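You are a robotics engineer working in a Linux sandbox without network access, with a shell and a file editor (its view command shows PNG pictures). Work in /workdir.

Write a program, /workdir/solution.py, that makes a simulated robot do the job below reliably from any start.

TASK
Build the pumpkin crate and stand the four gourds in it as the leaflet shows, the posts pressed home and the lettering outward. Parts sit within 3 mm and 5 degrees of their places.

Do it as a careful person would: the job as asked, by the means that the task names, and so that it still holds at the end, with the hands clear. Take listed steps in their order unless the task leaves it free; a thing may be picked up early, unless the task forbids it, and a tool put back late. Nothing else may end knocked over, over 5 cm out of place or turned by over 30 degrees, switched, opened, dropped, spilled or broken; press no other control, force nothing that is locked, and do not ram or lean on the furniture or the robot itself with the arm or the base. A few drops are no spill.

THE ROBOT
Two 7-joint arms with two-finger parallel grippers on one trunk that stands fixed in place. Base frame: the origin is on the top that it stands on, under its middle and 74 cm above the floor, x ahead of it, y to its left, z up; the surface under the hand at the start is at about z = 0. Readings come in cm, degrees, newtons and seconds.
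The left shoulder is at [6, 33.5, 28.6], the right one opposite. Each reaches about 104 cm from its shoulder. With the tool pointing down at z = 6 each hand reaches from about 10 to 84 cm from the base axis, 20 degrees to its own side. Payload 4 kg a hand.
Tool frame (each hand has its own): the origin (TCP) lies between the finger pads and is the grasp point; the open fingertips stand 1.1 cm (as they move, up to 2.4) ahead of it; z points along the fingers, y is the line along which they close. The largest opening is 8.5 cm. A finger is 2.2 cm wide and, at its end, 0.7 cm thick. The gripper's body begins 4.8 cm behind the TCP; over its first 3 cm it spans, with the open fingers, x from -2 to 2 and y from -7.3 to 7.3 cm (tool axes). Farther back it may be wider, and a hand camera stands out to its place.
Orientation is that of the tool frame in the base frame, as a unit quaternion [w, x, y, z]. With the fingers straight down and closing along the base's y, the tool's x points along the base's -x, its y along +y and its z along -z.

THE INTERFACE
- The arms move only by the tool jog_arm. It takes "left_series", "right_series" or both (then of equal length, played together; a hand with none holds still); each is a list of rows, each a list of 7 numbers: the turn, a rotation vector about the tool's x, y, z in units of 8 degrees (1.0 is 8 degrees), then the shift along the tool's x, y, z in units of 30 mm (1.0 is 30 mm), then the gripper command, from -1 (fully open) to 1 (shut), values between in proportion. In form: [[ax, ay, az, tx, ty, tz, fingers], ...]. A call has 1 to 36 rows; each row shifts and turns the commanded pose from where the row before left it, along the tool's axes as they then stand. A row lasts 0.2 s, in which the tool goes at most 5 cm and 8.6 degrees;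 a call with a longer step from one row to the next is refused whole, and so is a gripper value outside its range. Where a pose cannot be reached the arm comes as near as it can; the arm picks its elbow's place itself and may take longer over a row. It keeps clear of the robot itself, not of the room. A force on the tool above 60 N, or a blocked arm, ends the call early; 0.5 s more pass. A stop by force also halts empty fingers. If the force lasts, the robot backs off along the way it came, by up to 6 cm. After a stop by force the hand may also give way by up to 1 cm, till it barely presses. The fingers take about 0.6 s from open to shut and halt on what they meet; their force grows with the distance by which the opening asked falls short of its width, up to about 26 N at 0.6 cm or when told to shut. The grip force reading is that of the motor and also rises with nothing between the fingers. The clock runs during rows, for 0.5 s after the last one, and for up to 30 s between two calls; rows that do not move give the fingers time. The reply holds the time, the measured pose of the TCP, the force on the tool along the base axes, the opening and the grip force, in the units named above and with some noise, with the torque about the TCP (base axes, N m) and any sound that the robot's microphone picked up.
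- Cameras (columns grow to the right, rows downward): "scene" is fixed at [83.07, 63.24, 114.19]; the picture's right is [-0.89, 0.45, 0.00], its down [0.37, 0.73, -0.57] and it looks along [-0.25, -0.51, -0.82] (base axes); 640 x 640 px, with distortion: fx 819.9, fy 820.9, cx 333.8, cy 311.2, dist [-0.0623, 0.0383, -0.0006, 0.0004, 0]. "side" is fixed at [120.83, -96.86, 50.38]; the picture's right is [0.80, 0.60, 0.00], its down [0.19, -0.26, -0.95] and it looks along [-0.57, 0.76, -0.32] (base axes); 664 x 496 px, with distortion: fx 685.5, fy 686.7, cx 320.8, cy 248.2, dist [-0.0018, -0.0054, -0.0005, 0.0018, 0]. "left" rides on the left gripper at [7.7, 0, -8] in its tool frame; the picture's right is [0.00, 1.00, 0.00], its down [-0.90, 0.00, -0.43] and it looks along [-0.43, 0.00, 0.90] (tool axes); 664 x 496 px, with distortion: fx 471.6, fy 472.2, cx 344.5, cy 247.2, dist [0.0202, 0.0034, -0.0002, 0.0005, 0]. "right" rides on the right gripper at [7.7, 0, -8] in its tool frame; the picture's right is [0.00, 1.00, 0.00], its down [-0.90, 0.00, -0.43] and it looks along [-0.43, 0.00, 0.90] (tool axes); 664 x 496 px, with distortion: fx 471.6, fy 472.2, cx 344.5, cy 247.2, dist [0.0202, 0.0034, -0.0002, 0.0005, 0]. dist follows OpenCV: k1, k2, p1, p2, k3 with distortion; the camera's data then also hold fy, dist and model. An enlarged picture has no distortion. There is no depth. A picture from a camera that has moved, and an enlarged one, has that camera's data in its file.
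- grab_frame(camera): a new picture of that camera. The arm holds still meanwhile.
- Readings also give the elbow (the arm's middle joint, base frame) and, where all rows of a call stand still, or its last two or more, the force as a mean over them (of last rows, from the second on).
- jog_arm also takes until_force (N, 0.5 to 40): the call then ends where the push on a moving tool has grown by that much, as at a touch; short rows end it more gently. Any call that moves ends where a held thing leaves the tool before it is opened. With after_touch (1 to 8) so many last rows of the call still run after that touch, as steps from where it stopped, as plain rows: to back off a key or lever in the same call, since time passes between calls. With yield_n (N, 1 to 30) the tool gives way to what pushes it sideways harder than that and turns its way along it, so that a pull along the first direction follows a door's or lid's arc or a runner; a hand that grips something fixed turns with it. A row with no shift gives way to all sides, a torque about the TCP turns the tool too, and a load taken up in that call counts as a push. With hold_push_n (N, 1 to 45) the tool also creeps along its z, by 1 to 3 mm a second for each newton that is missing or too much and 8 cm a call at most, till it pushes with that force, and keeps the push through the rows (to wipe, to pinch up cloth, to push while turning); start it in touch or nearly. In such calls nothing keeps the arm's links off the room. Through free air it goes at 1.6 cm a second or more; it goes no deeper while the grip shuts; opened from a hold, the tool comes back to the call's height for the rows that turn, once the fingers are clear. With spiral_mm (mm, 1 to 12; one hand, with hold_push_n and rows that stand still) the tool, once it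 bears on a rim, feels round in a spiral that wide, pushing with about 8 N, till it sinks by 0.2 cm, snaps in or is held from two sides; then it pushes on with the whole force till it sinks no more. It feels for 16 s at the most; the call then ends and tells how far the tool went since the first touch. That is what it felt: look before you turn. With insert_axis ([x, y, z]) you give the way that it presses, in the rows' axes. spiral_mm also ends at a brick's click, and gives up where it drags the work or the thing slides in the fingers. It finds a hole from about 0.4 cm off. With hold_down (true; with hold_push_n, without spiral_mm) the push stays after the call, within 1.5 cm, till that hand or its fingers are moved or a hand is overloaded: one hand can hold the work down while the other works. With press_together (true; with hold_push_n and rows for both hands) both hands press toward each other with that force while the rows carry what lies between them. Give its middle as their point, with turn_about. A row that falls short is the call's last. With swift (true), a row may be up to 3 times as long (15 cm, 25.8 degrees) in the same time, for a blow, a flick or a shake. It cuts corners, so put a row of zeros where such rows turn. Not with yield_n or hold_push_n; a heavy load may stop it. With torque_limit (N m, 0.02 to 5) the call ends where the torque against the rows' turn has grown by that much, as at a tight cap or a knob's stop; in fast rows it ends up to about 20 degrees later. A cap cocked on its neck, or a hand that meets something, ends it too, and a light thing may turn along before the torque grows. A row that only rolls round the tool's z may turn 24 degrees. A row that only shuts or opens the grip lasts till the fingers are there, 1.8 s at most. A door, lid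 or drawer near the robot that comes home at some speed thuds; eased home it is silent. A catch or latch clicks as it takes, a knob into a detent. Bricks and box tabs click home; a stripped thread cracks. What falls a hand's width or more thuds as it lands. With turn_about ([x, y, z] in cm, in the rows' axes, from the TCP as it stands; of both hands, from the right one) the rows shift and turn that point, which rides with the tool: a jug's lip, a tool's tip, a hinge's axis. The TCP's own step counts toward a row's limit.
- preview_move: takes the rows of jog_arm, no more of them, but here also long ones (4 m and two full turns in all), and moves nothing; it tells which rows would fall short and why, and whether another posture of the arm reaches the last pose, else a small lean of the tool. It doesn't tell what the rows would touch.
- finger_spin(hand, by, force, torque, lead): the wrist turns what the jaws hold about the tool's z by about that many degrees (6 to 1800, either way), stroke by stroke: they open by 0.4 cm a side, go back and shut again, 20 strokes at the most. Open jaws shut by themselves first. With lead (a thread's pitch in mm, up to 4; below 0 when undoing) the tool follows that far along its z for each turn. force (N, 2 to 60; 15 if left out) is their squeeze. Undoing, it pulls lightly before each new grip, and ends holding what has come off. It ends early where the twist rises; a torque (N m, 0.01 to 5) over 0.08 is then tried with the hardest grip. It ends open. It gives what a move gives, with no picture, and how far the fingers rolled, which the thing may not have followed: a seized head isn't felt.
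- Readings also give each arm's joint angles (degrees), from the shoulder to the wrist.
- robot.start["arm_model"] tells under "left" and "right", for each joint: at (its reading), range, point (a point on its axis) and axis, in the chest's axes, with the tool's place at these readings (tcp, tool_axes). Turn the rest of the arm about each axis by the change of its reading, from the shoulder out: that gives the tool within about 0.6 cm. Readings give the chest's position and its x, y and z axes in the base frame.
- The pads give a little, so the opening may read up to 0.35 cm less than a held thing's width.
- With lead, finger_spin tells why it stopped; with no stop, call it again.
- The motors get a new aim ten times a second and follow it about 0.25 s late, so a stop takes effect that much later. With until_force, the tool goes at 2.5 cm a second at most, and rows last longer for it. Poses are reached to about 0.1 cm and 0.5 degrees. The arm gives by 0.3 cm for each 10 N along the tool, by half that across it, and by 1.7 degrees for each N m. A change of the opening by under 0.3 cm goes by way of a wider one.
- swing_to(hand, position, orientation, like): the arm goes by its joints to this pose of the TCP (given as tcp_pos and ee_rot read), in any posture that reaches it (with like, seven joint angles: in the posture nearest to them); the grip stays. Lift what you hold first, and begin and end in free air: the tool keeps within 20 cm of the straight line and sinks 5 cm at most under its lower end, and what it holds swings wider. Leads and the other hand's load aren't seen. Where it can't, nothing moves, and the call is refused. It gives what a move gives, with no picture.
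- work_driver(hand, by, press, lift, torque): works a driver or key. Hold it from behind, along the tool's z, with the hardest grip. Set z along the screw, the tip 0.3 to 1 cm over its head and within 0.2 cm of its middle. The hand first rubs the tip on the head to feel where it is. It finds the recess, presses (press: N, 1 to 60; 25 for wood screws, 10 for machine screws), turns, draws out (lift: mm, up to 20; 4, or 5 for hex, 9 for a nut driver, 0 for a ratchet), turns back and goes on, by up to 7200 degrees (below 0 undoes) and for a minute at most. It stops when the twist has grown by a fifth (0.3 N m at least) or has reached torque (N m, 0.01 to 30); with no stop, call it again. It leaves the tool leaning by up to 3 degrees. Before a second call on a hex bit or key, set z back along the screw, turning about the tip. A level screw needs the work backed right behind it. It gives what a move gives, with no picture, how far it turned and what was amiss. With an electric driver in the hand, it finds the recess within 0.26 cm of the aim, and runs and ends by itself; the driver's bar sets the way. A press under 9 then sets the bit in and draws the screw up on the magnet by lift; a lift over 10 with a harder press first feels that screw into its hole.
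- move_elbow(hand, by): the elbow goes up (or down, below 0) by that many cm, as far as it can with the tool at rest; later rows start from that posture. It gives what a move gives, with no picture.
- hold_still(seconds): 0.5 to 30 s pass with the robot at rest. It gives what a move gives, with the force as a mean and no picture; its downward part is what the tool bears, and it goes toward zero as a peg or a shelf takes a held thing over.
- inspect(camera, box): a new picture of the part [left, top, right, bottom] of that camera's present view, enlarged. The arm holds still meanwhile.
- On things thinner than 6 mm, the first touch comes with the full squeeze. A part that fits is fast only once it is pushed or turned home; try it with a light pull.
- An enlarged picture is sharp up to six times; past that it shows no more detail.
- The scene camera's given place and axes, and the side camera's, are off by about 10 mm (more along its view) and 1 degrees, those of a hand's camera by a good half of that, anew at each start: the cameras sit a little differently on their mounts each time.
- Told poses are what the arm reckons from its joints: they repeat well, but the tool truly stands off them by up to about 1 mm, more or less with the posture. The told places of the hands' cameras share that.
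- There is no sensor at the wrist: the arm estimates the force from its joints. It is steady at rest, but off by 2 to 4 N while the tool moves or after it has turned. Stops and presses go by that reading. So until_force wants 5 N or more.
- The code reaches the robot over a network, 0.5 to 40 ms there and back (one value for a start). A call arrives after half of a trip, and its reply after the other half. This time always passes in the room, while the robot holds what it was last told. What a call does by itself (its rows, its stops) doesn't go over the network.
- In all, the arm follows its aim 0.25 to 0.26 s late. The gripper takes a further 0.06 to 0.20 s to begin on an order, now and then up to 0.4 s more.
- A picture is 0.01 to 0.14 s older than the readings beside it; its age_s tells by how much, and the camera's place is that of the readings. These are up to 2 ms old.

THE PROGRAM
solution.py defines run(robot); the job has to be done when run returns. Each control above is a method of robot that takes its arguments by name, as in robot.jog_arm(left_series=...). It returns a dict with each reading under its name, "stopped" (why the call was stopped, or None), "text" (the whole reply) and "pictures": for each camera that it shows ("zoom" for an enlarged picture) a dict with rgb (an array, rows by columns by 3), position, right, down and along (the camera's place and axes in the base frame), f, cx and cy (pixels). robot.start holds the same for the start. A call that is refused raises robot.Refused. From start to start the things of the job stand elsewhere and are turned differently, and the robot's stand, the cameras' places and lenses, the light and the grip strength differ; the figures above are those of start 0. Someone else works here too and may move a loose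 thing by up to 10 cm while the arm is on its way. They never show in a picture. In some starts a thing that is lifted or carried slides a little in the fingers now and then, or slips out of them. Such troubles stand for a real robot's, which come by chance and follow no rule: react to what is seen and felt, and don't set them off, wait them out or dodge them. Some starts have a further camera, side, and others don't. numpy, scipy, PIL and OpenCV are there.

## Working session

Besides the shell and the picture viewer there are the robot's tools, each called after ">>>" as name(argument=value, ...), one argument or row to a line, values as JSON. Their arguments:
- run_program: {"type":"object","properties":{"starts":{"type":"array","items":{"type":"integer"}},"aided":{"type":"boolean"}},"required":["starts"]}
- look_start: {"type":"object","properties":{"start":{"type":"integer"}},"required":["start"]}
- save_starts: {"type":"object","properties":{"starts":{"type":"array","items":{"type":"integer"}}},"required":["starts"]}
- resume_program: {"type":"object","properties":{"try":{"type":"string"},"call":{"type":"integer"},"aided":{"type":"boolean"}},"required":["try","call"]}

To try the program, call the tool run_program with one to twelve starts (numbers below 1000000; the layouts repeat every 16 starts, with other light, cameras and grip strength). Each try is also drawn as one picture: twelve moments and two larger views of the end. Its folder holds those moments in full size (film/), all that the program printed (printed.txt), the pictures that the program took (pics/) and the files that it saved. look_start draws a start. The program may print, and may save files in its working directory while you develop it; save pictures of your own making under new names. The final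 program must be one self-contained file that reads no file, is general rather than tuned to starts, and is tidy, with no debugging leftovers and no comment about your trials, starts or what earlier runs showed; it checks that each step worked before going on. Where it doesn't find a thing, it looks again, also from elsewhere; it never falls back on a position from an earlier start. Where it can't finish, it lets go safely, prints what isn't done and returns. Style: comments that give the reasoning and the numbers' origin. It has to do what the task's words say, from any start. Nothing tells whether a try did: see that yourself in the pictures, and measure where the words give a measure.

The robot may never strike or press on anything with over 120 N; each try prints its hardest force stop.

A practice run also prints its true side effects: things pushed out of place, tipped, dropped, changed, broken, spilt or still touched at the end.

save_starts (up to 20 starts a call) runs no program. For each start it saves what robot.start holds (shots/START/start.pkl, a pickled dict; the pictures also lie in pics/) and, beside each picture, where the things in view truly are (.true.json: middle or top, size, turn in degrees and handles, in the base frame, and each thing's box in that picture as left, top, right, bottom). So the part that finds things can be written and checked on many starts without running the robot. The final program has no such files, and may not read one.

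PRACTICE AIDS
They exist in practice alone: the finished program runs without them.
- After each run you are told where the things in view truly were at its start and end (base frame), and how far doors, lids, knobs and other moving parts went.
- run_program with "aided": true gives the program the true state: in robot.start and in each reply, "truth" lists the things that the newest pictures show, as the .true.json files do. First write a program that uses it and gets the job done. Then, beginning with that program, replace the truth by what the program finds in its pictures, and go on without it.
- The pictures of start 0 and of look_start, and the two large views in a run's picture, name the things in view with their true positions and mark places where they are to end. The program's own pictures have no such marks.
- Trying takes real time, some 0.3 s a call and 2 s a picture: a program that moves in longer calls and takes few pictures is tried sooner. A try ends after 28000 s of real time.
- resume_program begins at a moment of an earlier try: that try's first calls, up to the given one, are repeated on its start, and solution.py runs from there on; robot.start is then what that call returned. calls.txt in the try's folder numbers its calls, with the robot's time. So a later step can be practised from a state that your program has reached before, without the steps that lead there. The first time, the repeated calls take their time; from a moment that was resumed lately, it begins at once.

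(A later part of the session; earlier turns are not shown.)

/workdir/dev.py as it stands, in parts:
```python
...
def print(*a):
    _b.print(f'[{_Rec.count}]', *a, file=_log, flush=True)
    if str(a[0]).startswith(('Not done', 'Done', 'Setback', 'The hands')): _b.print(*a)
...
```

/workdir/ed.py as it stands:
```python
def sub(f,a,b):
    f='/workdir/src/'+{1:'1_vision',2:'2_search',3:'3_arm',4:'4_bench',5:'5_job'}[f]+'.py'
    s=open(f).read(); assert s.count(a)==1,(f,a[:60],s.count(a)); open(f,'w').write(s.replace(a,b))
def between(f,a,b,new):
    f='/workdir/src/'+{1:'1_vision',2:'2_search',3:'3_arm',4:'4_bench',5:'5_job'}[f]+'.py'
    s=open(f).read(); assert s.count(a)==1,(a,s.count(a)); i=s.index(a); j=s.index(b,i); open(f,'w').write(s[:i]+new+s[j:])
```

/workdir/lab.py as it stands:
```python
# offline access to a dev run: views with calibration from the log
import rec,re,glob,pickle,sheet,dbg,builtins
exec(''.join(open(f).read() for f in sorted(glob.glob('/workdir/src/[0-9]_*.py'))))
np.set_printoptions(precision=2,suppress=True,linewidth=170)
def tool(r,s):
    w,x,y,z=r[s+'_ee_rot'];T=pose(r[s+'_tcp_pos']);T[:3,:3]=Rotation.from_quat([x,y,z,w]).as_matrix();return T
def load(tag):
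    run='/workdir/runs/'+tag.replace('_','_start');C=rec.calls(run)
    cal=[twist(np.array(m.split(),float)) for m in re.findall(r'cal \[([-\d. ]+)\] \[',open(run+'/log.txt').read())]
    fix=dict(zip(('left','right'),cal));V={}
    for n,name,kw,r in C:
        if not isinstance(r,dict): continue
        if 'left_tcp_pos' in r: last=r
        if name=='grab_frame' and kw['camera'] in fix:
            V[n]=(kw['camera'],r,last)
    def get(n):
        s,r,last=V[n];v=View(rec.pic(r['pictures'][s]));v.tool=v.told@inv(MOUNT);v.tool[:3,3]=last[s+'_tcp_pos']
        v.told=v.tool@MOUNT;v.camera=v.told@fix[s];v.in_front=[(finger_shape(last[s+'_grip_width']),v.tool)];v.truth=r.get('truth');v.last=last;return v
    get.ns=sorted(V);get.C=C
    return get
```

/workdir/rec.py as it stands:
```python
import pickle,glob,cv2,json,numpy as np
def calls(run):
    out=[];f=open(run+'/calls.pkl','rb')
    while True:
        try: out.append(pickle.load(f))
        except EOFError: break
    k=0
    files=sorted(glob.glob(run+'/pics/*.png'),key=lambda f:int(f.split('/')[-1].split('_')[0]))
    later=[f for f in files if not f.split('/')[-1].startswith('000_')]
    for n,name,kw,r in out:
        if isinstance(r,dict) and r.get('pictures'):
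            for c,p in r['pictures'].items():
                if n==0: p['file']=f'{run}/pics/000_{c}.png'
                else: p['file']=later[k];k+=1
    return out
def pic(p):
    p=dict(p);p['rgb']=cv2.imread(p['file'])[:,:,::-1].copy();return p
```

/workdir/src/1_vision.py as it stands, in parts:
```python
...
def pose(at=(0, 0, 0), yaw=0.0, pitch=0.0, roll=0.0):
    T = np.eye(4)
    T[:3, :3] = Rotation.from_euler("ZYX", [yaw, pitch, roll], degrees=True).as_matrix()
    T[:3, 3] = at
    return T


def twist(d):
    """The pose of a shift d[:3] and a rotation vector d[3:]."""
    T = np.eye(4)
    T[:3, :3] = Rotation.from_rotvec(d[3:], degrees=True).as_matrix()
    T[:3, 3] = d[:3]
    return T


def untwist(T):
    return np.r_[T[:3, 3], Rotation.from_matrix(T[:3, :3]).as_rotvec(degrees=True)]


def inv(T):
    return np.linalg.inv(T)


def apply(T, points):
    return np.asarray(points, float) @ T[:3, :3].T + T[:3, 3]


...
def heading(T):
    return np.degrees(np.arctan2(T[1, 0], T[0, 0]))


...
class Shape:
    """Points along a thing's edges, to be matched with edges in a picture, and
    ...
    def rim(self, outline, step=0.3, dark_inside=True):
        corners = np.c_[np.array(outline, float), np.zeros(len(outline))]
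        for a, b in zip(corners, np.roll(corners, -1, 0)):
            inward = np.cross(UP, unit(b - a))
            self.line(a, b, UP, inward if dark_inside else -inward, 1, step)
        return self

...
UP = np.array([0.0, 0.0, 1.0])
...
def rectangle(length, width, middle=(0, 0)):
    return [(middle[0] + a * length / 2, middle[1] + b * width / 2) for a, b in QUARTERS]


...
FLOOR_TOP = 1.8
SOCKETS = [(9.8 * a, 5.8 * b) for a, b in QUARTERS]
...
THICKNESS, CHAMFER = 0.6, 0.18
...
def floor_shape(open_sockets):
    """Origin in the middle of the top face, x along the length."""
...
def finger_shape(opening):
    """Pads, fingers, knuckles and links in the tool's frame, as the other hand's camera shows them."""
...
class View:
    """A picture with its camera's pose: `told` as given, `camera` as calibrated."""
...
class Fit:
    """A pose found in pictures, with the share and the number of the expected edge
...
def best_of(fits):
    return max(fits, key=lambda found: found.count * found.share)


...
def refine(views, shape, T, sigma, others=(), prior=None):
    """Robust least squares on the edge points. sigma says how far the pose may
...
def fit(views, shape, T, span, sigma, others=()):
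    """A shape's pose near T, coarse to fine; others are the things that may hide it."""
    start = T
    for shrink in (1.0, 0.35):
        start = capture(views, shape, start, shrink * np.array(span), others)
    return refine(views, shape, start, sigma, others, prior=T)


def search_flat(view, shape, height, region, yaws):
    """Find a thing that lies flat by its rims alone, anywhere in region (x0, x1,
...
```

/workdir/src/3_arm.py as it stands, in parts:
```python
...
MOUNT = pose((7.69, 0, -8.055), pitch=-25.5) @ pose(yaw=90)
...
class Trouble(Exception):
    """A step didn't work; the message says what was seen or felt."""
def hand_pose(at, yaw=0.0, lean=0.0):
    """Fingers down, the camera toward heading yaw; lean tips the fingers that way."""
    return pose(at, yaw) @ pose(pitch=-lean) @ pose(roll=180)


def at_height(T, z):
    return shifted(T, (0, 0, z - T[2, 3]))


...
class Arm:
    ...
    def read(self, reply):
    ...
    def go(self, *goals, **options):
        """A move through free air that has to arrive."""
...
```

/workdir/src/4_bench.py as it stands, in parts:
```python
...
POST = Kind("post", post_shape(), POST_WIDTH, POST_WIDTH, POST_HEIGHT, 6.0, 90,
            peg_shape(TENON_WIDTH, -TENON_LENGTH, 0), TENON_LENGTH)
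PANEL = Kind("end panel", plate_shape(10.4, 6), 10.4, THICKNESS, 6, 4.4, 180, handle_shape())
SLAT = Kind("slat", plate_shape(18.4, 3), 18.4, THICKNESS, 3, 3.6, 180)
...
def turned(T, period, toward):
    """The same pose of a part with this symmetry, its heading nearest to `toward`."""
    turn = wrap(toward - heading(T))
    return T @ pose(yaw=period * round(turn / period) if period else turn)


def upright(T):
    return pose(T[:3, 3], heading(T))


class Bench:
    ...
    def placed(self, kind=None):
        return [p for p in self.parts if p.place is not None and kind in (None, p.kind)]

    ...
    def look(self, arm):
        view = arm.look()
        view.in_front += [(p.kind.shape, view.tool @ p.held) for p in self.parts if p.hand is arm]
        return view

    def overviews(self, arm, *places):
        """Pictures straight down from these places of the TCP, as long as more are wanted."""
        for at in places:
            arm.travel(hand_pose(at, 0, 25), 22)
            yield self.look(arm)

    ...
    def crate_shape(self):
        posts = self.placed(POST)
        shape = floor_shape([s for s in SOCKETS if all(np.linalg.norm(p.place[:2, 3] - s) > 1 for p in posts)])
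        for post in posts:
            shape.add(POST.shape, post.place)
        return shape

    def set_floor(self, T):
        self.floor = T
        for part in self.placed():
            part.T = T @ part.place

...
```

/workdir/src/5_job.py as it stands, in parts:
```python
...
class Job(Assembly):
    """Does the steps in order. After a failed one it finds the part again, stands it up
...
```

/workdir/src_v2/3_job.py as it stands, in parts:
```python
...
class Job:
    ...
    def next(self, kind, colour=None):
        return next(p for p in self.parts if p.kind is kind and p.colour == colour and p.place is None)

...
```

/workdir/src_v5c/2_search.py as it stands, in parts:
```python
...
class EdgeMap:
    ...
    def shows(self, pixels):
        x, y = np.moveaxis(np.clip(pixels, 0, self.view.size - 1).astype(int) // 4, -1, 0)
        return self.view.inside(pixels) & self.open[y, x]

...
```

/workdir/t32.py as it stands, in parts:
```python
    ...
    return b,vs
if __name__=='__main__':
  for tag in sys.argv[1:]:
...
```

View /workdir/v/t.png

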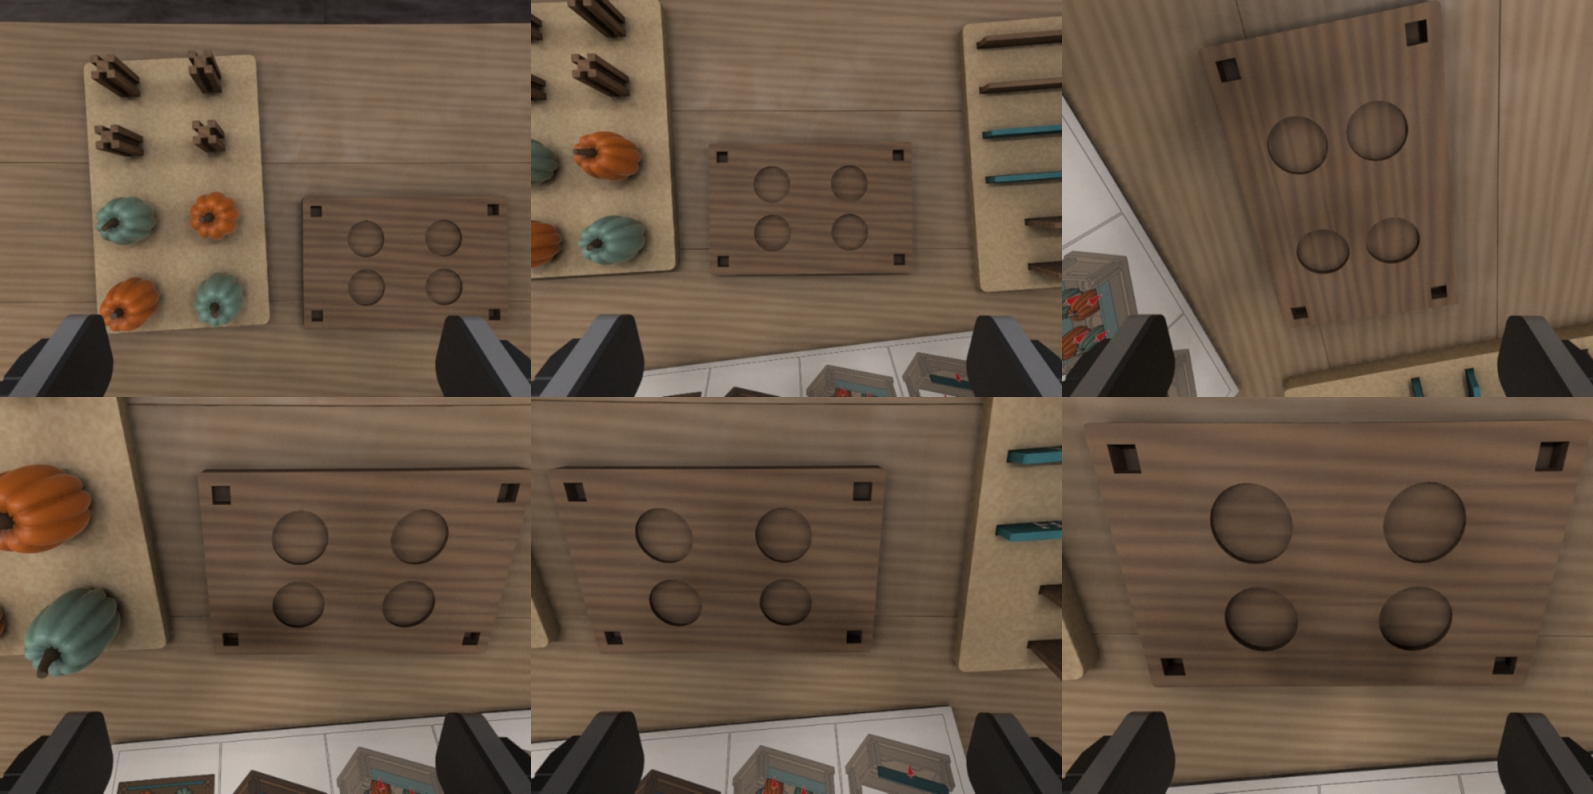

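```bash
cd /workdir && python - <<'E'
import glob,re,numpy as np
np.set_printoptions(precision=2,suppress=True)
R={}
for f in sorted(glob.glob('runs/0[12]*/log.txt')):
    m=re.findall(r'cal \[([-\d. ]+)\] \[',open(f).read())
    if len(m)==2: R[f.split('start')[1].split('/')[0]]=[np.array(x.split(),float) for x in m]
A=np.array([x for v in R.values() for x in v]);print(len(A),A.mean(0),A.std(0),np.abs(A).max(0));print(np.sort(A[:,2]))
E
sed -n '/TAKEN OUT/,$p' runs/023_start139/log.txt | grep -v swing | sed 's/np.float64(\([^)]*\))/\1/g' | cut -c1-170 | head -90
```

```text
70 [ 0.07 -0.03  0.1  -0.06  0.07 -0.02] [0.32 0.31 0.66 0.33 0.39 0.38] [0.8  0.66 1.8  0.83 1.15 1.26]
[-1.39 -1.36 -1.14 -1.13 -1.02 -0.96 -0.77 -0.65 -0.65 -0.62 -0.56 -0.55
 -0.55 -0.48 -0.45 -0.41 -0.4  -0.32 -0.3  -0.28 -0.25 -0.24 -0.18 -0.12
 -0.11 -0.05  0.    0.01  0.01  0.02  0.02  0.02  0.05  0.07  0.08  0.11
  0.19  0.2   0.22  0.24  0.24  0.25  0.27  0.3   0.31  0.34  0.36  0.37
  0.38  0.4   0.41  0.47  0.5   0.55  0.56  0.58  0.59  0.63  0.71  0.73
  0.73  0.79  0.89  0.91  0.92  1.01  1.44  1.47  1.51  1.8 ]
[450]    TAKEN OUT
[458]    in place post [-0.06 -0.03 -0.12  0.03 -0.   -0.01] 0.91 273
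[458]    in place post [-0.07  0.01 -0.02  0.03  0.22  0.19] 0.85 257
[458]    in place post [-0.04  0.   -0.07  0.06  0.21 -0.4 ] 0.88 276
[458]    in place post [-0.03 -0.01  0.03  0.    0.46 -0.18] 0.92 348
[458]    in place end panel [-0.03 -0.05  0.05  0.03  0.13  0.01] 0.84 141
[458]    in place end panel [ 0.06 -0.02 -0.03  0.01 -0.4  -0.29] 0.9 123
[458]    in place teal slat [-0.05 -0.07 -0.04 -0.11 -0.   -0.03] 0.99 395
[458]    in place teal slat [ 0.    0.01 -0.48 -0.01  0.1   0.02] 0.57 141
[458] Setback: the teal slat is no longer in its place
[467]    board [ 51.36 -19.28   1.5    0.     0.    -1.08] 0.96 136
[476]    crate [-0.1  -0.   -0.01] 0.86 1812
[476]    TRUTH miss [-0.02  0.12  3.  ] tilt 0
[476]    LOCATE teal slat [55.48 12.52  6.3 ] at [55.48 12.52  6.3 ] tilt 0 0.0 0
[484]    crate [ 0.01  0.01 -0.  ] 0.85 895
[484]    TRUTH miss [-0.02  0.12  3.  ] tilt 0
[484]    LOCATE teal slat [42 12  0] at [55.48 12.52  6.3 ] tilt 0 0.0 0
[492]    crate [-0.01  0.04 -0.02] 0.85 1146
[492]    TRUTH miss [-0.05 -0.1   0.  ] tilt 0
[492]    LOCATE teal slat [ 58 -10   0] at [ 50.55 -19.3    3.  ] tilt 179 0.95 442
[502]    crate [0.02 0.05 0.16] 0.87 1137
[502]    TRUTH miss [-0.06 -0.07 -0.03] tilt 0
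[502]    LOCATE teal slat [ 50.55 -19.3    3.  ] at [ 50.54 -19.27   2.97] tilt 179 0.94 721
[502]    lettering {1: [0.11999999731779099, 0.11999999731779099], -1: [0.5600000023841858, 0.5299999713897705]}
[502]    lettering {1: [0.5899999737739563, 0.5600000023841858], -1: [0.10999999940395355, 0.10000000149011612]}
[502]    evidence [(0.2, -1.0), (-0.2, 1.0)]
[502]    lettering {1: [0.11999999731779099, 0.11999999731779099], -1: [0.5600000023841858, 0.5299999713897705]}
[502]    lettering {1: [0.5899999737739563, 0.5600000023841858], -1: [0.10999999940395355, 0.10000000149011612]}
[502]    lettering {1: [0.5899999737739563, 0.5600000023841858], -1: [0.10999999940395355, 0.10000000149011612]}
[503]    room [0.6]
[503] WALL teal slat [ 0.  -5.8  3. ]
[509]    fit slat [ 0.03 -0.03  0.    0.    0.    0.01] 0.99 147
[509]    lettering {1: [0.12999999523162842], -1: [0.9700000286102295]}
[509]    watch -30 -40 [62.17 29.2  25.13]
[514]    fit slat [-0.   -0.11  0.    0.    0.   -0.05] 1.0 39
[515]    grip 0.61 [-0.8 -0.3  0.7]
[515]    off [ 0.01  0.   -0.2   0.25  0.4   0.16]
[521]    crate [-0.02 -0.03  0.21] 0.44 24
[523]    find crate [ 49.18  10.85   1.53  -0.07   0.6  104.51] 0.61 197
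[527]    crate [ 0.   -0.04 -0.19] 0.53 208
[528]    seen crate [ 0.35 -0.34  0.13  0.15 -0.43 -1.78] 0.6 322
[528]    seen slat [-0.43 -0.    0.27 -0.    0.68  0.02] 0.65 65
[528]    in hand [-0.43 -0.    0.27 -0.    0.68 -0.  ]
[530]    crate [-0.26 -0.19 -0.48] 0.19 10
[531]    seen crate [ 0.34 -0.37  0.08 -0.15 -0.08 -1.77] 0.6 280
[531]    seen slat [ 0.11 -0.01  0.03 -0.    0.73  0.01] 0.74 67
[531]    in hand [-0.38 -0.    0.28 -0.    0.97 -0.  ]
[532]     align 1 0.032 [ 0.02  0.02  0.04  0.08 -0.09 -0.06]
[535]    crate [ 0.06 -0.27 -1.46] 0.21 10
[536]    seen crate [ 0.37 -0.38  0.11 -0.17 -0.12 -1.8 ] 0.61 256
[536]    seen slat [ 0.55 -0.01  0.09 -0.   -0.39  0.01] 0.92 73
[536]    in hand [ 0.16 -0.    0.35  0.    0.58 -0.  ]
[536]     seen ends [-0.3   0.04] [-0.5 -1.8  5.5]
[536]    BLOCKED
[538]    seen crate [ 0.49 -0.32 -0.14 -0.53 -0.95 -2.01] 0.68 333
[538]    seen slat [-0.42 -0.01 -0.31  0.   -1.26  0.01] 0.76 73
[538]    in hand [-0.25 -0.    0.05 -0.   -0.68 -0.  ]
[540]    crate [ 0.21 -0.08  0.12] 0.27 11
[541]    seen crate [ 0.5  -0.32 -0.14 -0.28 -0.72 -2.03] 0.66 318
[541]    seen slat [ 0.02 -0.01 -0.    0.    0.43  0.01] 0.8 75
[541]    in hand [-0.25  0.    0.04  0.   -0.51  0.  ]
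[541]     align 0 0.039 [-0.01  0.01  0.04 -0.11 -0.36  0.03]
[544]    crate [ 0.16 -0.15  0.51] 0.35 16
[545]    seen crate [ 0.48 -0.33 -0.09 -0.58 -0.86 -2.02] 0.62 266
[545]    seen slat [ 0.05 -0.   -0.02 -0.   -3.12  0.01] 0.78 59
[545]    in hand [-0.2   0.    0.03 -0.   -3.62 -0.  ]
[545]     seen ends [-0.83  0.31] [-0.1  0.9  4.3]
[545]    BLOCKED
[547]    seen crate [ 0.49 -0.32 -0.14 -0.41 -0.81 -2.04] 0.66 349
[547]    seen slat [ 0.06 -0.    0.   -0.   -0.45  0.01] 0.75 76
[547]    in hand [-0.17  0.    0.03 -0.   -3.8  -0.  ]
[549]    crate [ 0.08 -0.31 -0.46] 0.32 17
[550]    seen crate [ 0.47 -0.3  -0.15 -0.21 -0.64 -2.02] 0.66 334
[550]    seen slat [ 0.03 -0.01  0.07 -0.    0.16  0.01] 0.83 80
[550]    in hand [-0.17  0.    0.06  0.   -3.74 -0.  ]
[553]     align 3 0.023 [-0.02 -0.01  0.03 -0.09  0.1  -0.06]
[556]    crate [ 0.1  -0.28 -0.16] 0.31 15
[557]    seen crate [ 0.47 -0.31 -0.19  0.01 -0.25 -2.06] 0.67 288
[557]    seen slat [-0.01 -0.    0.17 -0.   -1.57  0.01] 0.77 60
[557]    in hand [-0.17 -0.    0.13 -0.   -4.37 -0.  ]
[557]     seen ends [-0.35  0.33] [-1.1  1.4  5.1]
[557]    BLOCKED
[559]    seen crate [ 0.48 -0.31 -0.15 -0.16 -0.55 -2.03] 0.64 339
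[559]    seen slat [ 0.08 -0.01 -0.   -0.   -1.68  0.01] 0.79 79
[559]    in hand [-0.14  0.    0.13 -0.   -5.04 -0.  ]
[561]    crate [ 0.06 -0.22  0.19] 0.22 12
[562]    seen crate [ 0.49 -0.32 -0.14 -0.45 -0.91 -2.03] 0.67 337
[562]    seen slat [ 0.07 -0.01 -0.08  0.   -1.12  0.01] 0.84 80
[562]    in hand [-0.11 -0.    0.1  -0.   -5.49 -0.  ]
[567]     align 5 0.048 [-0.02 -0.02 -0.02 -0.01 -0.1   0.1 ]
```

```bash
cd /workdir && for s in 130 139; do sed -n '/SHOVED/,$p' runs/023_start$s/log.txt | grep -v swing | sed 's/np.float64(\([^)]*\))/\1/g' | cut -c1-150 | head -14; done; grep -B8 -A12 'not between' runs/023_start130/log.txt | grep -v swing | cut -c1-150; python - <<'E'
import glob,re,numpy as np
R=[]
for f in sorted(glob.glob('runs/019*/log.txt')+glob.glob('runs/02[0-2]*/log.txt')):
    L=open(f).read().split('\n');k=0
    for i,l in enumerate(L):
        if 'GOURD' in l:
            c=[x for x in L[i+1:i+10] if '  crate [' in x][:2]
            if len(c)==2: R.append([float(v) for x in c for v in x.split(']')[-1].split()])
R=np.array(R);print(len(R),np.percentile(R,[0,3,10,50],axis=0))
E
```

```text
[493]    SHOVED
[493] GOURD orange gourd [ 4.3 -2.7]
[496]    fit gourd [-0.02  0.1   0.    0.    0.    0.  ] 0.75 45
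[496]    room [0.6, 0.6, 0.6, 0.6, 0.6, 0.6, 0.6]
[499]    fit gourd [0. 0. 0. 0. 0. 0.] 0.0 0
[499] Setback: the orange gourd is not between the fingers
[509]    board [46.9  24.21  1.8   0.    0.    0.56] 0.91 149
[520]    crate [ 0.96 -0.53 -2.51] 0.15 127
[520]    TRUTH miss [ 0.11  0.   -0.14] tilt 0
[520]    LOCATE orange gourd [35.98 28.6   5.2 ] at [42.02 25.11  5.11] tilt 1 0.62 186
[520]    evidence [(0.49, 1.0), (0.0, -1.0)]
[521]    room [0.6, 0.1, 0.6, 0.1, 0.6, 0.6, 0.6]
[521] GOURD orange gourd [ 4.3 -2.7]
[524]    fit gourd [ 0.05 -0.03  0.    0.    0.    0.  ] 0.73 44
[387]    SHOVED
[387] GOURD orange gourd [ 4.3 -2.7]
[390]    fit gourd [-0.2   0.04  0.    0.    0.    0.  ] 0.7 42
[390]    room [0.6, 0.6, 0.6, 0.6, 0.6, 0.6, 0.6]
[393]    fit gourd [0.11 0.03 0.   0.   0.   0.  ] 0.95 38
[394]    grip 4.82 [ 0.9 -0.6  1.3]
[394]    off [-0.1   0.11 -0.09 -0.11  0.    0.  ]
[399]    crate [ 0.07 -0.27  1.65] 0.23 71
[401]    find crate [ 49.76  11.45   1.8    0.2    0.12 100.81] 0.72 323
[404]    crate [-0.02 -0.02 -0.03] 0.81 481
[406]     align 1 0.021 [-0.01  0.01 -0.04  0.24 -0.09  0.22]
[407]     lower [ 0.02  0.06  1.92  0.23 -0.02 -0.22] [-1.1  0.2 -2.3] False 
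[408]     lower [-0.05  0.07 -0.09  0.24  0.09 -0.22] [-2.   0.8  0.5] True 
[411]    fit gourd [-0.09  0.03  0.    0.    0.    0.  ] 0.79 34
[483]    fit gourd [0.07 0.04 0.   0.   0.   0.  ] 0.73 44
[493]    SHOVED
[493] GOURD orange gourd [ 4.3 -2.7]
[496]    fit gourd [-0.02  0.1   0.    0.    0.    0.  ] 0.75 45
[496]    room [0.6, 0.6, 0.6, 0.6, 0.6, 0.6, 0.6]
[499]    fit gourd [0. 0. 0. 0. 0. 0.] 0.0 0
[499] Setback: the orange gourd is not between the fingers
[509]    board [46.9  24.21  1.8   0.    0.    0.56] 0.91 149
[520]    crate [ 0.96 -0.53 -2.51] 0.15 127
[520]    TRUTH miss [ 0.11  0.   -0.14] tilt 0
[520]    LOCATE orange gourd [35.98 28.6   5.2 ] at [42.02 25.11  5.11] tilt 1 0.62 186
[520]    evidence [(np.float64(0.49), np.float64(1.0)), (0.0, np.float64(-1.0))]Traceback (most recent call last):
  File "<stdin>", line 9, in <module>
ValueError: setting an array element with a sequence. The requested array has an inhomogeneous shape after 1 dimensions. The detected shape was (77,) + inhomogeneous part.
```

```bash
cd /workdir && cat > p2.py <<'E'
from ed import *
between(4,'    def find_crate(self, arm):','    # ------------------------------------------------------------ the boards','''    def search_crate(self, view, region, yaws):
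        """The best fit for the crate in this region. The floor's sockets and seats are looked for
        at several levels, since an uncalibrated camera may be 3 cm off along its view. Later
        on, gourds cover them, but the walls' dark outline shows."""
        shape, free = self.crate_shape(), [1, 1, 1, 1, 1, 3]
        searches = [(shape, 0, level, 0.4) for level in (0, 1, -1, 2, -2, 3, -3)]
        if self.placed(SLAT):
            searches[1:] = [(Shape().rim(rectangle(*(2 * np.array(SOCKETS[0]) + THICKNESS))), PANEL.top, 0, 1.4)]
        found = Fit(self.floor)
        for marks, height, level, span in searches:
            T = search_flat(view, marks, FLOOR_TOP + level + height, region, yaws) @ pose(-height * UP)
            if self.floor is not None:
                T = turned(T, 180, heading(self.floor))
            inside = [(p.kind.shape, T @ p.place) for p in self.placed() if p.kind is not POST]
            others = self.others(*self.placed()) + inside
            found = best_of([found, fit([view], shape, T, [span, span, 0, 0, 0, 5 * span], free, others)])
            if found.good(0.85, 60):
                break
        return found

    def find_crate(self, arm):
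        """Search all the table between the boards."""
        for view in self.overviews(arm, (48, 14 * arm.sign, 35), (42, 0, 35), (52, 0, 30)):
            found = self.search_crate(view, (28, 64, -24, 24), np.arange(0, 180, 2))
            print('   find crate', untwist(found.T), round(found.share, 2), found.count)  #D
            if found.good(0.6, 60):
                return self.set_floor(at_height(upright(found.T), FLOOR_TOP))
        raise Trouble("the crate's floor was not found")

    def calibrate(self, arm):
        """The camera's place on its mount, from five views of the bare floor at different
        heights and headings."""
        shape = floor_shape(SOCKETS)
        spots = ((-80, 20, 4, 0), (0, 14, 1, 0), (0, 22, 4, -6), (0, 22, 4, 6), (80, 20, 4, 0))
        for _ in range(3):
            self.find_crate(arm)
            x, y = self.floor[:2, 3]
            views, good = [], []
            for yaw, z, out, aside in spots[::-arm.sign]:
                arm.go(hand_pose(apply(pose((x, y, z), yaw), (out, aside, 0)), yaw))
                view = arm.look()
                found = self.search_crate(view, (x - 5, x + 5, y - 5, y + 5), heading(self.floor) + np.arange(-6, 7, 2))
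                print('   cal view', untwist(inv(self.floor) @ found.T), round(found.share, 2), found.count)  #D
                views.append(view)
                good += [(view, found.T)] * int(found.good(0.6))
            if len(good) < 4:
                continue
            fix, T, _ = calibrate(*zip(*good), shape)
            for view in views:
                view.camera = view.told @ fix
            poses = [refine([view], shape, T, [1, 1, 1, 1, 1, 3]).T for view in views]
            fix, T, worst = calibrate(views, poses, shape)
            print('   cal', untwist(fix), untwist(T), round(worst, 2))  #D
            if worst < 1.0:
                arm.fix = fix
                return self.set_floor(T)
        raise Trouble(f"the {arm.side} hand's camera could not be calibrated")

''')
E
python p2.py; cat > t36.py <<'E'
# replay calibration offline with extra mount errors
from lab import *
import sys,time,types,multiprocessing as mp
P=print
def views_of(tag,side):
    C=rec.calls('/workdir/runs/'+tag.replace('_','_start'));out=[]
    for n,name,kw,r in C:
        if isinstance(r,dict) and 'left_tcp_pos' in r: last=r
        if name=='grab_frame' and kw['camera']==side:
            v=View(rec.pic(r['pictures'][side]));v.tool=v.told@inv(MOUNT);v.tool[:3,3]=last[side+'_tcp_pos'];v.told=v.tool@MOUNT;v.camera=v.told
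            v.in_front=[(finger_shape(last[side+'_grip_width']),v.tool)];out.append(v)
            if len(out)>8: break
    return out
def one(a):
    tag,side,err=a;vs=views_of(tag,side);E=twist(np.array(err,float))
    for v in vs: v.told=v.told@E;v.camera=v.told
    k=next(i for i,v in enumerate(vs) if v.tool[2,3]<25);over,cal=vs[:k],iter(vs[k:k+5])
    b=Job.__new__(Job);b.floor=None;b.parts=[];b.boards=()
    arm=types.SimpleNamespace(sign=1 if side=='left' else -1,side=side,go=lambda *a:None,look=lambda:next(cal))
    b.overviews=lambda *a:iter(over);log=[];globals()['print']=lambda *a:log.append(a);t=time.time()
    try: b.calibrate(arm);res=f'fix {untwist(E@arm.fix)} floor {untwist(b.floor)[[0,1,5]]}'
    except (Trouble,StopIteration) as e: res='FAIL'
    return f"{tag} {side[0]} {np.array(err)} {res} {[l[2] for l in log if 'find' in l[0] or 'view' in l[0]]} {log[-1][-1]} {time.time()-t:.0f}s".replace('np.float64','').replace('(','').replace(')','')
if __name__=='__main__':
    rng=np.random.default_rng(1);J=[('023_133','left',[0]*6)]
    for tag in sys.argv[1:]:
        for side in ('left','right'):
            J+=[(tag,side,[0]*6)]+[(tag,side,np.round(rng.normal(size=6)*[.6,.6,0,.7,.7,.7]+[0,0,z,0,0,0],1)) for z in (2.3,-2.3)]
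    with mp.Pool(2) as p:
        for s in p.imap(one,J): P(s,flush=True)
E
python t36.py 019_100 019_101 019_103 022_126
```

```text
multiprocessing.pool.RemoteTraceback: 
"""
Traceback (most recent call last):
  File "/workdir/t36.py", line 23, in one
    return f"{tag} {side[0]} {np.array(err)} {res} {[l[2] for l in log if 'find' in l[0] or 'view' in l[0]]} {log[-1][-1]} {time.time()-t:.0f}s".replace('np.float64','').replace('(','').replace(')','')
                                                                                                              ~~~^^^^
IndexError: list index out of range
"""

The above exception was the direct cause of the following exception:

Traceback (most recent call last):
  File "/workdir/t36.py", line 30, in <module>
    for s in p.imap(one,J): P(s,flush=True)
             ~~~~~~^^^^^^^
IndexError: list index out of range
```

```bash
cd /workdir && sed -i "s/globals()\['print'\]=/import lab;lab.print=/" t36.py && python t36.py 019_100 019_101 019_103 022_126
```

```text
023_133 l [0 0 0 0 0 0] fix [-0.04 -0.62  1.82  0.22  0.23 -0.08] floor [44.73 -0.64 90.49] [1.0, 1.0, 1.0, 1.0, 1.0, 0.98] 0.25 5s
019_100 l [0 0 0 0 0 0] fix [-0.32 -0.11 -0.4  -0.15  0.51  0.  ] floor [39.2   4.63 90.13] [1.0, 1.0, 1.0, 1.0, 1.0, 0.99] 0.18 3s
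019_100 l [ 0.2  0.5  2.3 -0.9  0.6  0.3] fix [-0.32 -0.11 -0.4  -0.15  0.51  0.  ] floor [39.2   4.63 90.13] [0.93, 1.0, 1.0, 1.0, 1.0, 0.99] 0.18 8s
019_100 l [-0.3  0.3 -2.3  0.2  0.   0.4] fix [-0.32 -0.11 -0.4  -0.15  0.51  0.  ] floor [39.2   4.63 90.13] [1.0, 1.0, 1.0, 1.0, 1.0, 0.99] 0.18 4s
019_100 r [0 0 0 0 0 0] fix [ 0.42  0.22  0.3  -0.05  0.21 -0.23] floor [39.21  4.65 90.12] [0.96, 0.99, 1.0, 1.0, 1.0, 1.0] 0.28 2s
019_100 r [-0.4 -0.1  2.3  0.4  0.  -0.2] fix [ 0.42  0.22  0.3  -0.05  0.21 -0.23] floor [39.21  4.65 90.12] [0.94, 0.99, 0.96, 1.0, 1.0, 1.0] 0.28 7s
019_100 r [-0.5 -0.2 -2.3 -0.2  0.9  0.7] fix [ 0.42  0.22  0.3  -0.05  0.21 -0.23] floor [39.21  4.65 90.12] [0.79, 0.99, 1.0, 1.0, 1.0, 1.0] 0.28 10s
019_101 l [0 0 0 0 0 0] fix [-0.27 -0.25  0.05  0.25  1.15 -0.21] floor [44.73 -0.6  90.63] [1.0, 1.0, 1.0, 1.0, 1.0, 0.98] 0.19 4s
019_101 l [-1.6 -1.1  2.3 -0.3  0.1  0.2] fix [-0.27 -0.25  0.05  0.25  1.15 -0.21] floor [44.73 -0.6  90.63] [0.94, 1.0, 1.0, 0.96, 1.0, 0.98] 0.19 9s
019_101 l [ 1.3 -0.7 -2.3  1.4  0.5  0.5] fix [-0.27 -0.25  0.05  0.25  1.15 -0.21] floor [44.73 -0.6  90.63] [0.92, 1.0, 1.0, 1.0, 1.0, 0.98] 0.19 5s
019_101 r [0 0 0 0 0 0] fix [ 0.22  0.09 -0.56  0.15  0.43 -0.4 ] floor [44.71 -0.58 90.58] [0.99, 0.99, 0.99, 1.0, 1.0, 1.0] 0.21 3s
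019_101 r [-0.3 -1.   2.3  0.1 -0.9 -0.5] fix [ 0.22  0.09 -0.56  0.15  0.43 -0.4 ] floor [44.71 -0.58 90.58] [0.84, 0.99, 0.96, 1.0, 1.0, 1.0] 0.21 13s
019_101 r [-0.  -0.6 -2.3  0.1  0.  -0.4] fix [ 0.22  0.09 -0.56  0.15  0.43 -0.4 ] floor [44.71 -0.58 90.58] [0.87, 0.99, 0.96, 1.0, 1.0, 1.0] 0.21 3s
019_103 l [0 0 0 0 0 0] fix [-0.12  0.44  0.91 -0.09 -0.05 -0.34] floor [47.27 -1.71 57.32] [1.0, 1.0, 1.0, 1.0, 1.0, 0.99] 0.18 3s
019_103 l [ 0.4  0.5  2.3 -0.6  0.5 -0.4] fix [-0.12  0.44  0.91 -0.09 -0.05 -0.34] floor [47.27 -1.71 57.32] [1.0, 1.0, 1.0, 1.0, 1.0, 0.99] 0.18 5s
019_103 l [ 0.5 -0.6 -2.3 -0.  -0.9 -0.2] fix [-0.12  0.44  0.91 -0.09 -0.05 -0.34] floor [47.27 -1.71 57.32] [0.9, 1.0, 1.0, 1.0, 1.0, 0.99] 0.18 6s
019_103 r [0 0 0 0 0 0] fix [ 0.09 -0.39  0.24 -0.63  0.29  0.07] floor [47.25 -1.7  57.13] [0.99, 1.0, 1.0, 1.0, 1.0, 1.0] 0.23 3s
019_103 r [ 0.   0.2  2.3 -0.8  0.1 -0.3] fix [ 0.09 -0.39  0.24 -0.63  0.29  0.07] floor [47.25 -1.7  57.13] [1.0, 1.0, 1.0, 1.0, 1.0, 1.0] 0.23 5s
019_103 r [ 0.1  0.5 -2.3  0.2  0.9 -0.2] fix [ 0.09 -0.39  0.24 -0.63  0.29  0.07] floor [47.25 -1.7  57.13] [0.99, 1.0, 1.0, 1.0, 1.0, 1.0] 0.23 5s
022_126 l [0 0 0 0 0 0] fix [-0.15  0.4  -0.18  0.67  0.66  0.1 ] floor [44.42  0.59 78.  ] [1.0, 1.0, 1.0, 1.0, 1.0, 0.98] 0.22 2s
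022_126 l [-0.5  0.5  2.3  0.6 -0.2 -1. ] fix [-0.15  0.4  -0.18  0.67  0.66  0.1 ] floor [44.42  0.59 78.  ] [0.84, 1.0, 0.99, 1.0, 1.0, 0.98] 0.22 8s
022_126 l [-0.1 -0.3 -2.3  0.1 -1.1 -0.8] fix [-0.15  0.4  -0.18  0.67  0.66  0.1 ] floor [44.42  0.59 78.  ] [1.0, 1.0, 0.99, 1.0, 1.0, 0.98] 0.22 3s
022_126 r [0 0 0 0 0 0] fix [-0.36  0.34 -0.65 -0.19 -0.48  0.56] floor [44.42  0.66 77.85] [0.98, 0.98, 1.0, 1.0, 0.98, 1.0] 0.28 3s
022_126 r [ 0.5  0.4  2.3 -0.   0.3  0.3] fix [-0.36  0.34 -0.65 -0.19 -0.48  0.56] floor [44.42  0.66 77.85] [0.93, 0.98, 1.0, 1.0, 0.98, 1.0] 0.28 7s
022_126 r [ 0.5  0.2 -2.3 -0.2  0.7 -1.6] fix [-0.36  0.34 -0.65 -0.19 -0.48  0.56] floor [44.42  0.66 77.85] [0.99, 0.98, 1.0, 1.0, 0.98, 1.0] 0.28 2s
```

```bash
cd /workdir && ls shots | tr '\n' ' '; ls shots/$(ls shots | head -1) shots/$(ls shots | head -1)/pics; cat margins.py | head -40; awk 'length>116 && !/#D$/ {print FILENAME": "FNR": "length}' src/*.py
```

```text
0 1 10 11 12 13 14 15 2 3 4 5 6 7 8 9 shots/0:
pics
start.pkl

shots/0/pics:
000_left.json
000_left.png
000_left.true.json
000_right.json
000_right.png
000_right.true.json
000_scene.json
000_scene.png
000_scene.true.json
000_side.json
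000_side.png
000_side.true.json
# margins.py glob... : share/count of each kind of check, by the log line that follows it
import sys,re,glob,collections,numpy as np
S=collections.defaultdict(list)
for pat in sys.argv[1:]:
  for f in sorted(glob.glob(f'runs/{pat}/log.txt')):
    L=[l.rstrip() for l in open(f) if 'swing' not in l]
    for i,l in enumerate(L[:-1]):
        m=re.match(r'\[(\d+)\]\s+(seen crate|seen end panel|seen slat|fit post|fit gourd|fit slat|fit end panel|crate|board|find crate) \[.*?\] ([\d.]+) (\d+)',l)
        if m:
            nxt=re.sub(r'^\[\d+\]\s*','',L[i+1]).split()[0]
            if m[2] in('crate','seen crate','board','find crate'): nxt='LOC' if nxt in('TRUTH','LOCATE') else ''
            S[m[2],nxt].append((float(m[3]),int(m[4]),f.split('/')[1].replace('start','')+':'+m[1]))
for k in sorted(S):
    v=S[k];print(k,len(v),'share',[(a,c) for a,b,c in sorted(v)[:3]],round(np.median([a for a,b,c in v]),2),'count',[(b,c) for a,b,c in sorted(v,key=lambda x:x[1])[:3]],np.median([b for a,b,c in v]))
src/4_bench.py: 178: 120
src/4_bench.py: 401: 118
src/5_job.py: 338: 118
```

>>> save_starts(
  starts=[2000,2001,2002,2003,2004,2005,2006,2007,2008,2009,2010,2011,2012,2013,2014,2015,2016,2017,2018,2019],
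)

```text
shots/2000: start.pkl, pics/000_scene.true.json, pics/000_right.true.json, pics/000_left.true.json, pics/000_side.true.json
shots/2001: start.pkl, pics/000_scene.true.json, pics/000_right.true.json, pics/000_left.true.json, pics/000_side.true.json
shots/2002: start.pkl, pics/000_scene.true.json, pics/000_right.true.json, pics/000_left.true.json, pics/000_side.true.json
shots/2003: start.pkl, pics/000_scene.true.json, pics/000_right.true.json, pics/000_left.true.json, pics/000_side.true.json
shots/2004: start.pkl, pics/000_scene.true.json, pics/000_right.true.json, pics/000_left.true.json, pics/000_side.true.json
shots/2005: start.pkl, pics/000_scene.true.json, pics/000_right.true.json, pics/000_left.true.json, pics/000_side.true.json
shots/2006: start.pkl, pics/000_scene.true.json, pics/000_right.true.json, pics/000_left.true.json, pics/000_side.true.json
shots/2007: start.pkl, pics/000_scene.true.json, pics/000_right.true.json, pics/000_left.true.json, pics/000_side.true.json
shots/2008: start.pkl, pics/000_scene.true.json, pics/000_right.true.json, pics/000_left.true.json, pics/000_side.true.json
shots/2009: start.pkl, pics/000_scene.true.json, pics/000_right.true.json, pics/000_left.true.json, pics/000_side.true.json
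shots/2010: start.pkl, pics/000_scene.true.json, pics/000_right.true.json, pics/000_left.true.json, pics/000_side.true.json
shots/2011: start.pkl, pics/000_scene.true.json, pics/000_right.true.json, pics/000_left.true.json, pics/000_side.true.json
shots/2012: start.pkl, pics/000_scene.true.json, pics/000_right.true.json, pics/000_left.true.json, pics/000_side.true.json
shots/2013: start.pkl, pics/000_scene.true.json, pics/000_right.true.json, pics/000_left.true.json, pics/000_side.true.json
shots/2014: start.pkl, pics/000_scene.true.json, pics/000_right.true.json, pics/000_left.true.json, pics/000_side.true.json
shots/2015: start.pkl, pics/000_scene.true.json, pics/000_right.true.json, pics/000_left.true.json, pics/000_side.true.json
shots/2016: start.pkl, pics/000_scene.true.json, pics/000_right.true.json, pics/000_left.true.json, pics/000_side.true.json
shots/2017: start.pkl, pics/000_scene.true.json, pics/000_right.true.json, pics/000_left.true.json, pics/000_side.true.json
shots/2018: start.pkl, pics/000_scene.true.json, pics/000_right.true.json, pics/000_left.true.json, pics/000_side.true.json
shots/2019: start.pkl, pics/000_scene.true.json, pics/000_right.true.json, pics/000_left.true.json, pics/000_side.true.json
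```

>>> save_starts(
  starts=[2020,2021,2022,2023,2024,2025,2026,2027,2028,2029,2030,2031,2032,2033,2034,2035,2036,2037,2038,2039],
)

```text
shots/2020: start.pkl, pics/000_scene.true.json, pics/000_right.true.json, pics/000_left.true.json, pics/000_side.true.json
shots/2021: start.pkl, pics/000_scene.true.json, pics/000_right.true.json, pics/000_left.true.json, pics/000_side.true.json
shots/2022: start.pkl, pics/000_scene.true.json, pics/000_right.true.json, pics/000_left.true.json, pics/000_side.true.json
shots/2023: start.pkl, pics/000_scene.true.json, pics/000_right.true.json, pics/000_left.true.json, pics/000_side.true.json
shots/2024: start.pkl, pics/000_scene.true.json, pics/000_right.true.json, pics/000_left.true.json, pics/000_side.true.json
shots/2025: start.pkl, pics/000_scene.true.json, pics/000_right.true.json, pics/000_left.true.json, pics/000_side.true.json
shots/2026: start.pkl, pics/000_scene.true.json, pics/000_right.true.json, pics/000_left.true.json, pics/000_side.true.json
shots/2027: start.pkl, pics/000_scene.true.json, pics/000_right.true.json, pics/000_left.true.json, pics/000_side.true.json
shots/2028: start.pkl, pics/000_scene.true.json, pics/000_right.true.json, pics/000_left.true.json, pics/000_side.true.json
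shots/2029: start.pkl, pics/000_scene.true.json, pics/000_right.true.json, pics/000_left.true.json, pics/000_side.true.json
shots/2030: start.pkl, pics/000_scene.true.json, pics/000_right.true.json, pics/000_left.true.json, pics/000_side.true.json
shots/2031: start.pkl, pics/000_scene.true.json, pics/000_right.true.json, pics/000_left.true.json, pics/000_side.true.json
shots/2032: start.pkl, pics/000_scene.true.json, pics/000_right.true.json, pics/000_left.true.json, pics/000_side.true.json
shots/2033: start.pkl, pics/000_scene.true.json, pics/000_right.true.json, pics/000_left.true.json, pics/000_side.true.json
shots/2034: start.pkl, pics/000_scene.true.json, pics/000_right.true.json, pics/000_left.true.json, pics/000_side.true.json
shots/2035: start.pkl, pics/000_scene.true.json, pics/000_right.true.json, pics/000_left.true.json, pics/000_side.true.json
shots/2036: start.pkl, pics/000_scene.true.json, pics/000_right.true.json, pics/000_left.true.json, pics/000_side.true.json
shots/2037: start.pkl, pics/000_scene.true.json, pics/000_right.true.json, pics/000_left.true.json, pics/000_side.true.json
shots/2038: start.pkl, pics/000_scene.true.json, pics/000_right.true.json, pics/000_left.true.json, pics/000_side.true.json
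shots/2039: start.pkl, pics/000_scene.true.json, pics/000_right.true.json, pics/000_left.true.json, pics/000_side.true.json
```

>>> save_starts(
  starts=[2040,2041,2042,2043,2044,2045,2046,2047,2048,2049,2050,2051,2052,2053,2054,2055,2056,2057,2058,2059],
)

```text
shots/2040: start.pkl, pics/000_scene.true.json, pics/000_right.true.json, pics/000_left.true.json, pics/000_side.true.json
shots/2041: start.pkl, pics/000_scene.true.json, pics/000_right.true.json, pics/000_left.true.json, pics/000_side.true.json
shots/2042: start.pkl, pics/000_scene.true.json, pics/000_right.true.json, pics/000_left.true.json, pics/000_side.true.json
shots/2043: start.pkl, pics/000_scene.true.json, pics/000_right.true.json, pics/000_left.true.json, pics/000_side.true.json
shots/2044: start.pkl, pics/000_scene.true.json, pics/000_right.true.json, pics/000_left.true.json, pics/000_side.true.json
shots/2045: start.pkl, pics/000_scene.true.json, pics/000_right.true.json, pics/000_left.true.json, pics/000_side.true.json
shots/2046: start.pkl, pics/000_scene.true.json, pics/000_right.true.json, pics/000_left.true.json, pics/000_side.true.json
shots/2047: start.pkl, pics/000_scene.true.json, pics/000_right.true.json, pics/000_left.true.json, pics/000_side.true.json
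shots/2048: start.pkl, pics/000_scene.true.json, pics/000_right.true.json, pics/000_left.true.json, pics/000_side.true.json
shots/2049: start.pkl, pics/000_scene.true.json, pics/000_right.true.json, pics/000_left.true.json, pics/000_side.true.json
shots/2050: start.pkl, pics/000_scene.true.json, pics/000_right.true.json, pics/000_left.true.json, pics/000_side.true.json
shots/2051: start.pkl, pics/000_scene.true.json, pics/000_right.true.json, pics/000_left.true.json, pics/000_side.true.json
shots/2052: start.pkl, pics/000_scene.true.json, pics/000_right.true.json, pics/000_left.true.json, pics/000_side.true.json
shots/2053: start.pkl, pics/000_scene.true.json, pics/000_right.true.json, pics/000_left.true.json, pics/000_side.true.json
shots/2054: start.pkl, pics/000_scene.true.json, pics/000_right.true.json, pics/000_left.true.json, pics/000_side.true.json
shots/2055: start.pkl, pics/000_scene.true.json, pics/000_right.true.json, pics/000_left.true.json, pics/000_side.true.json
shots/2056: start.pkl, pics/000_scene.true.json, pics/000_right.true.json, pics/000_left.true.json, pics/000_side.true.json
shots/2057: start.pkl, pics/000_scene.true.json, pics/000_right.true.json, pics/000_left.true.json, pics/000_side.true.json
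shots/2058: start.pkl, pics/000_scene.true.json, pics/000_right.true.json, pics/000_left.true.json, pics/000_side.true.json
shots/2059: start.pkl, pics/000_scene.true.json, pics/000_right.true.json, pics/000_left.true.json, pics/000_side.true.json
```

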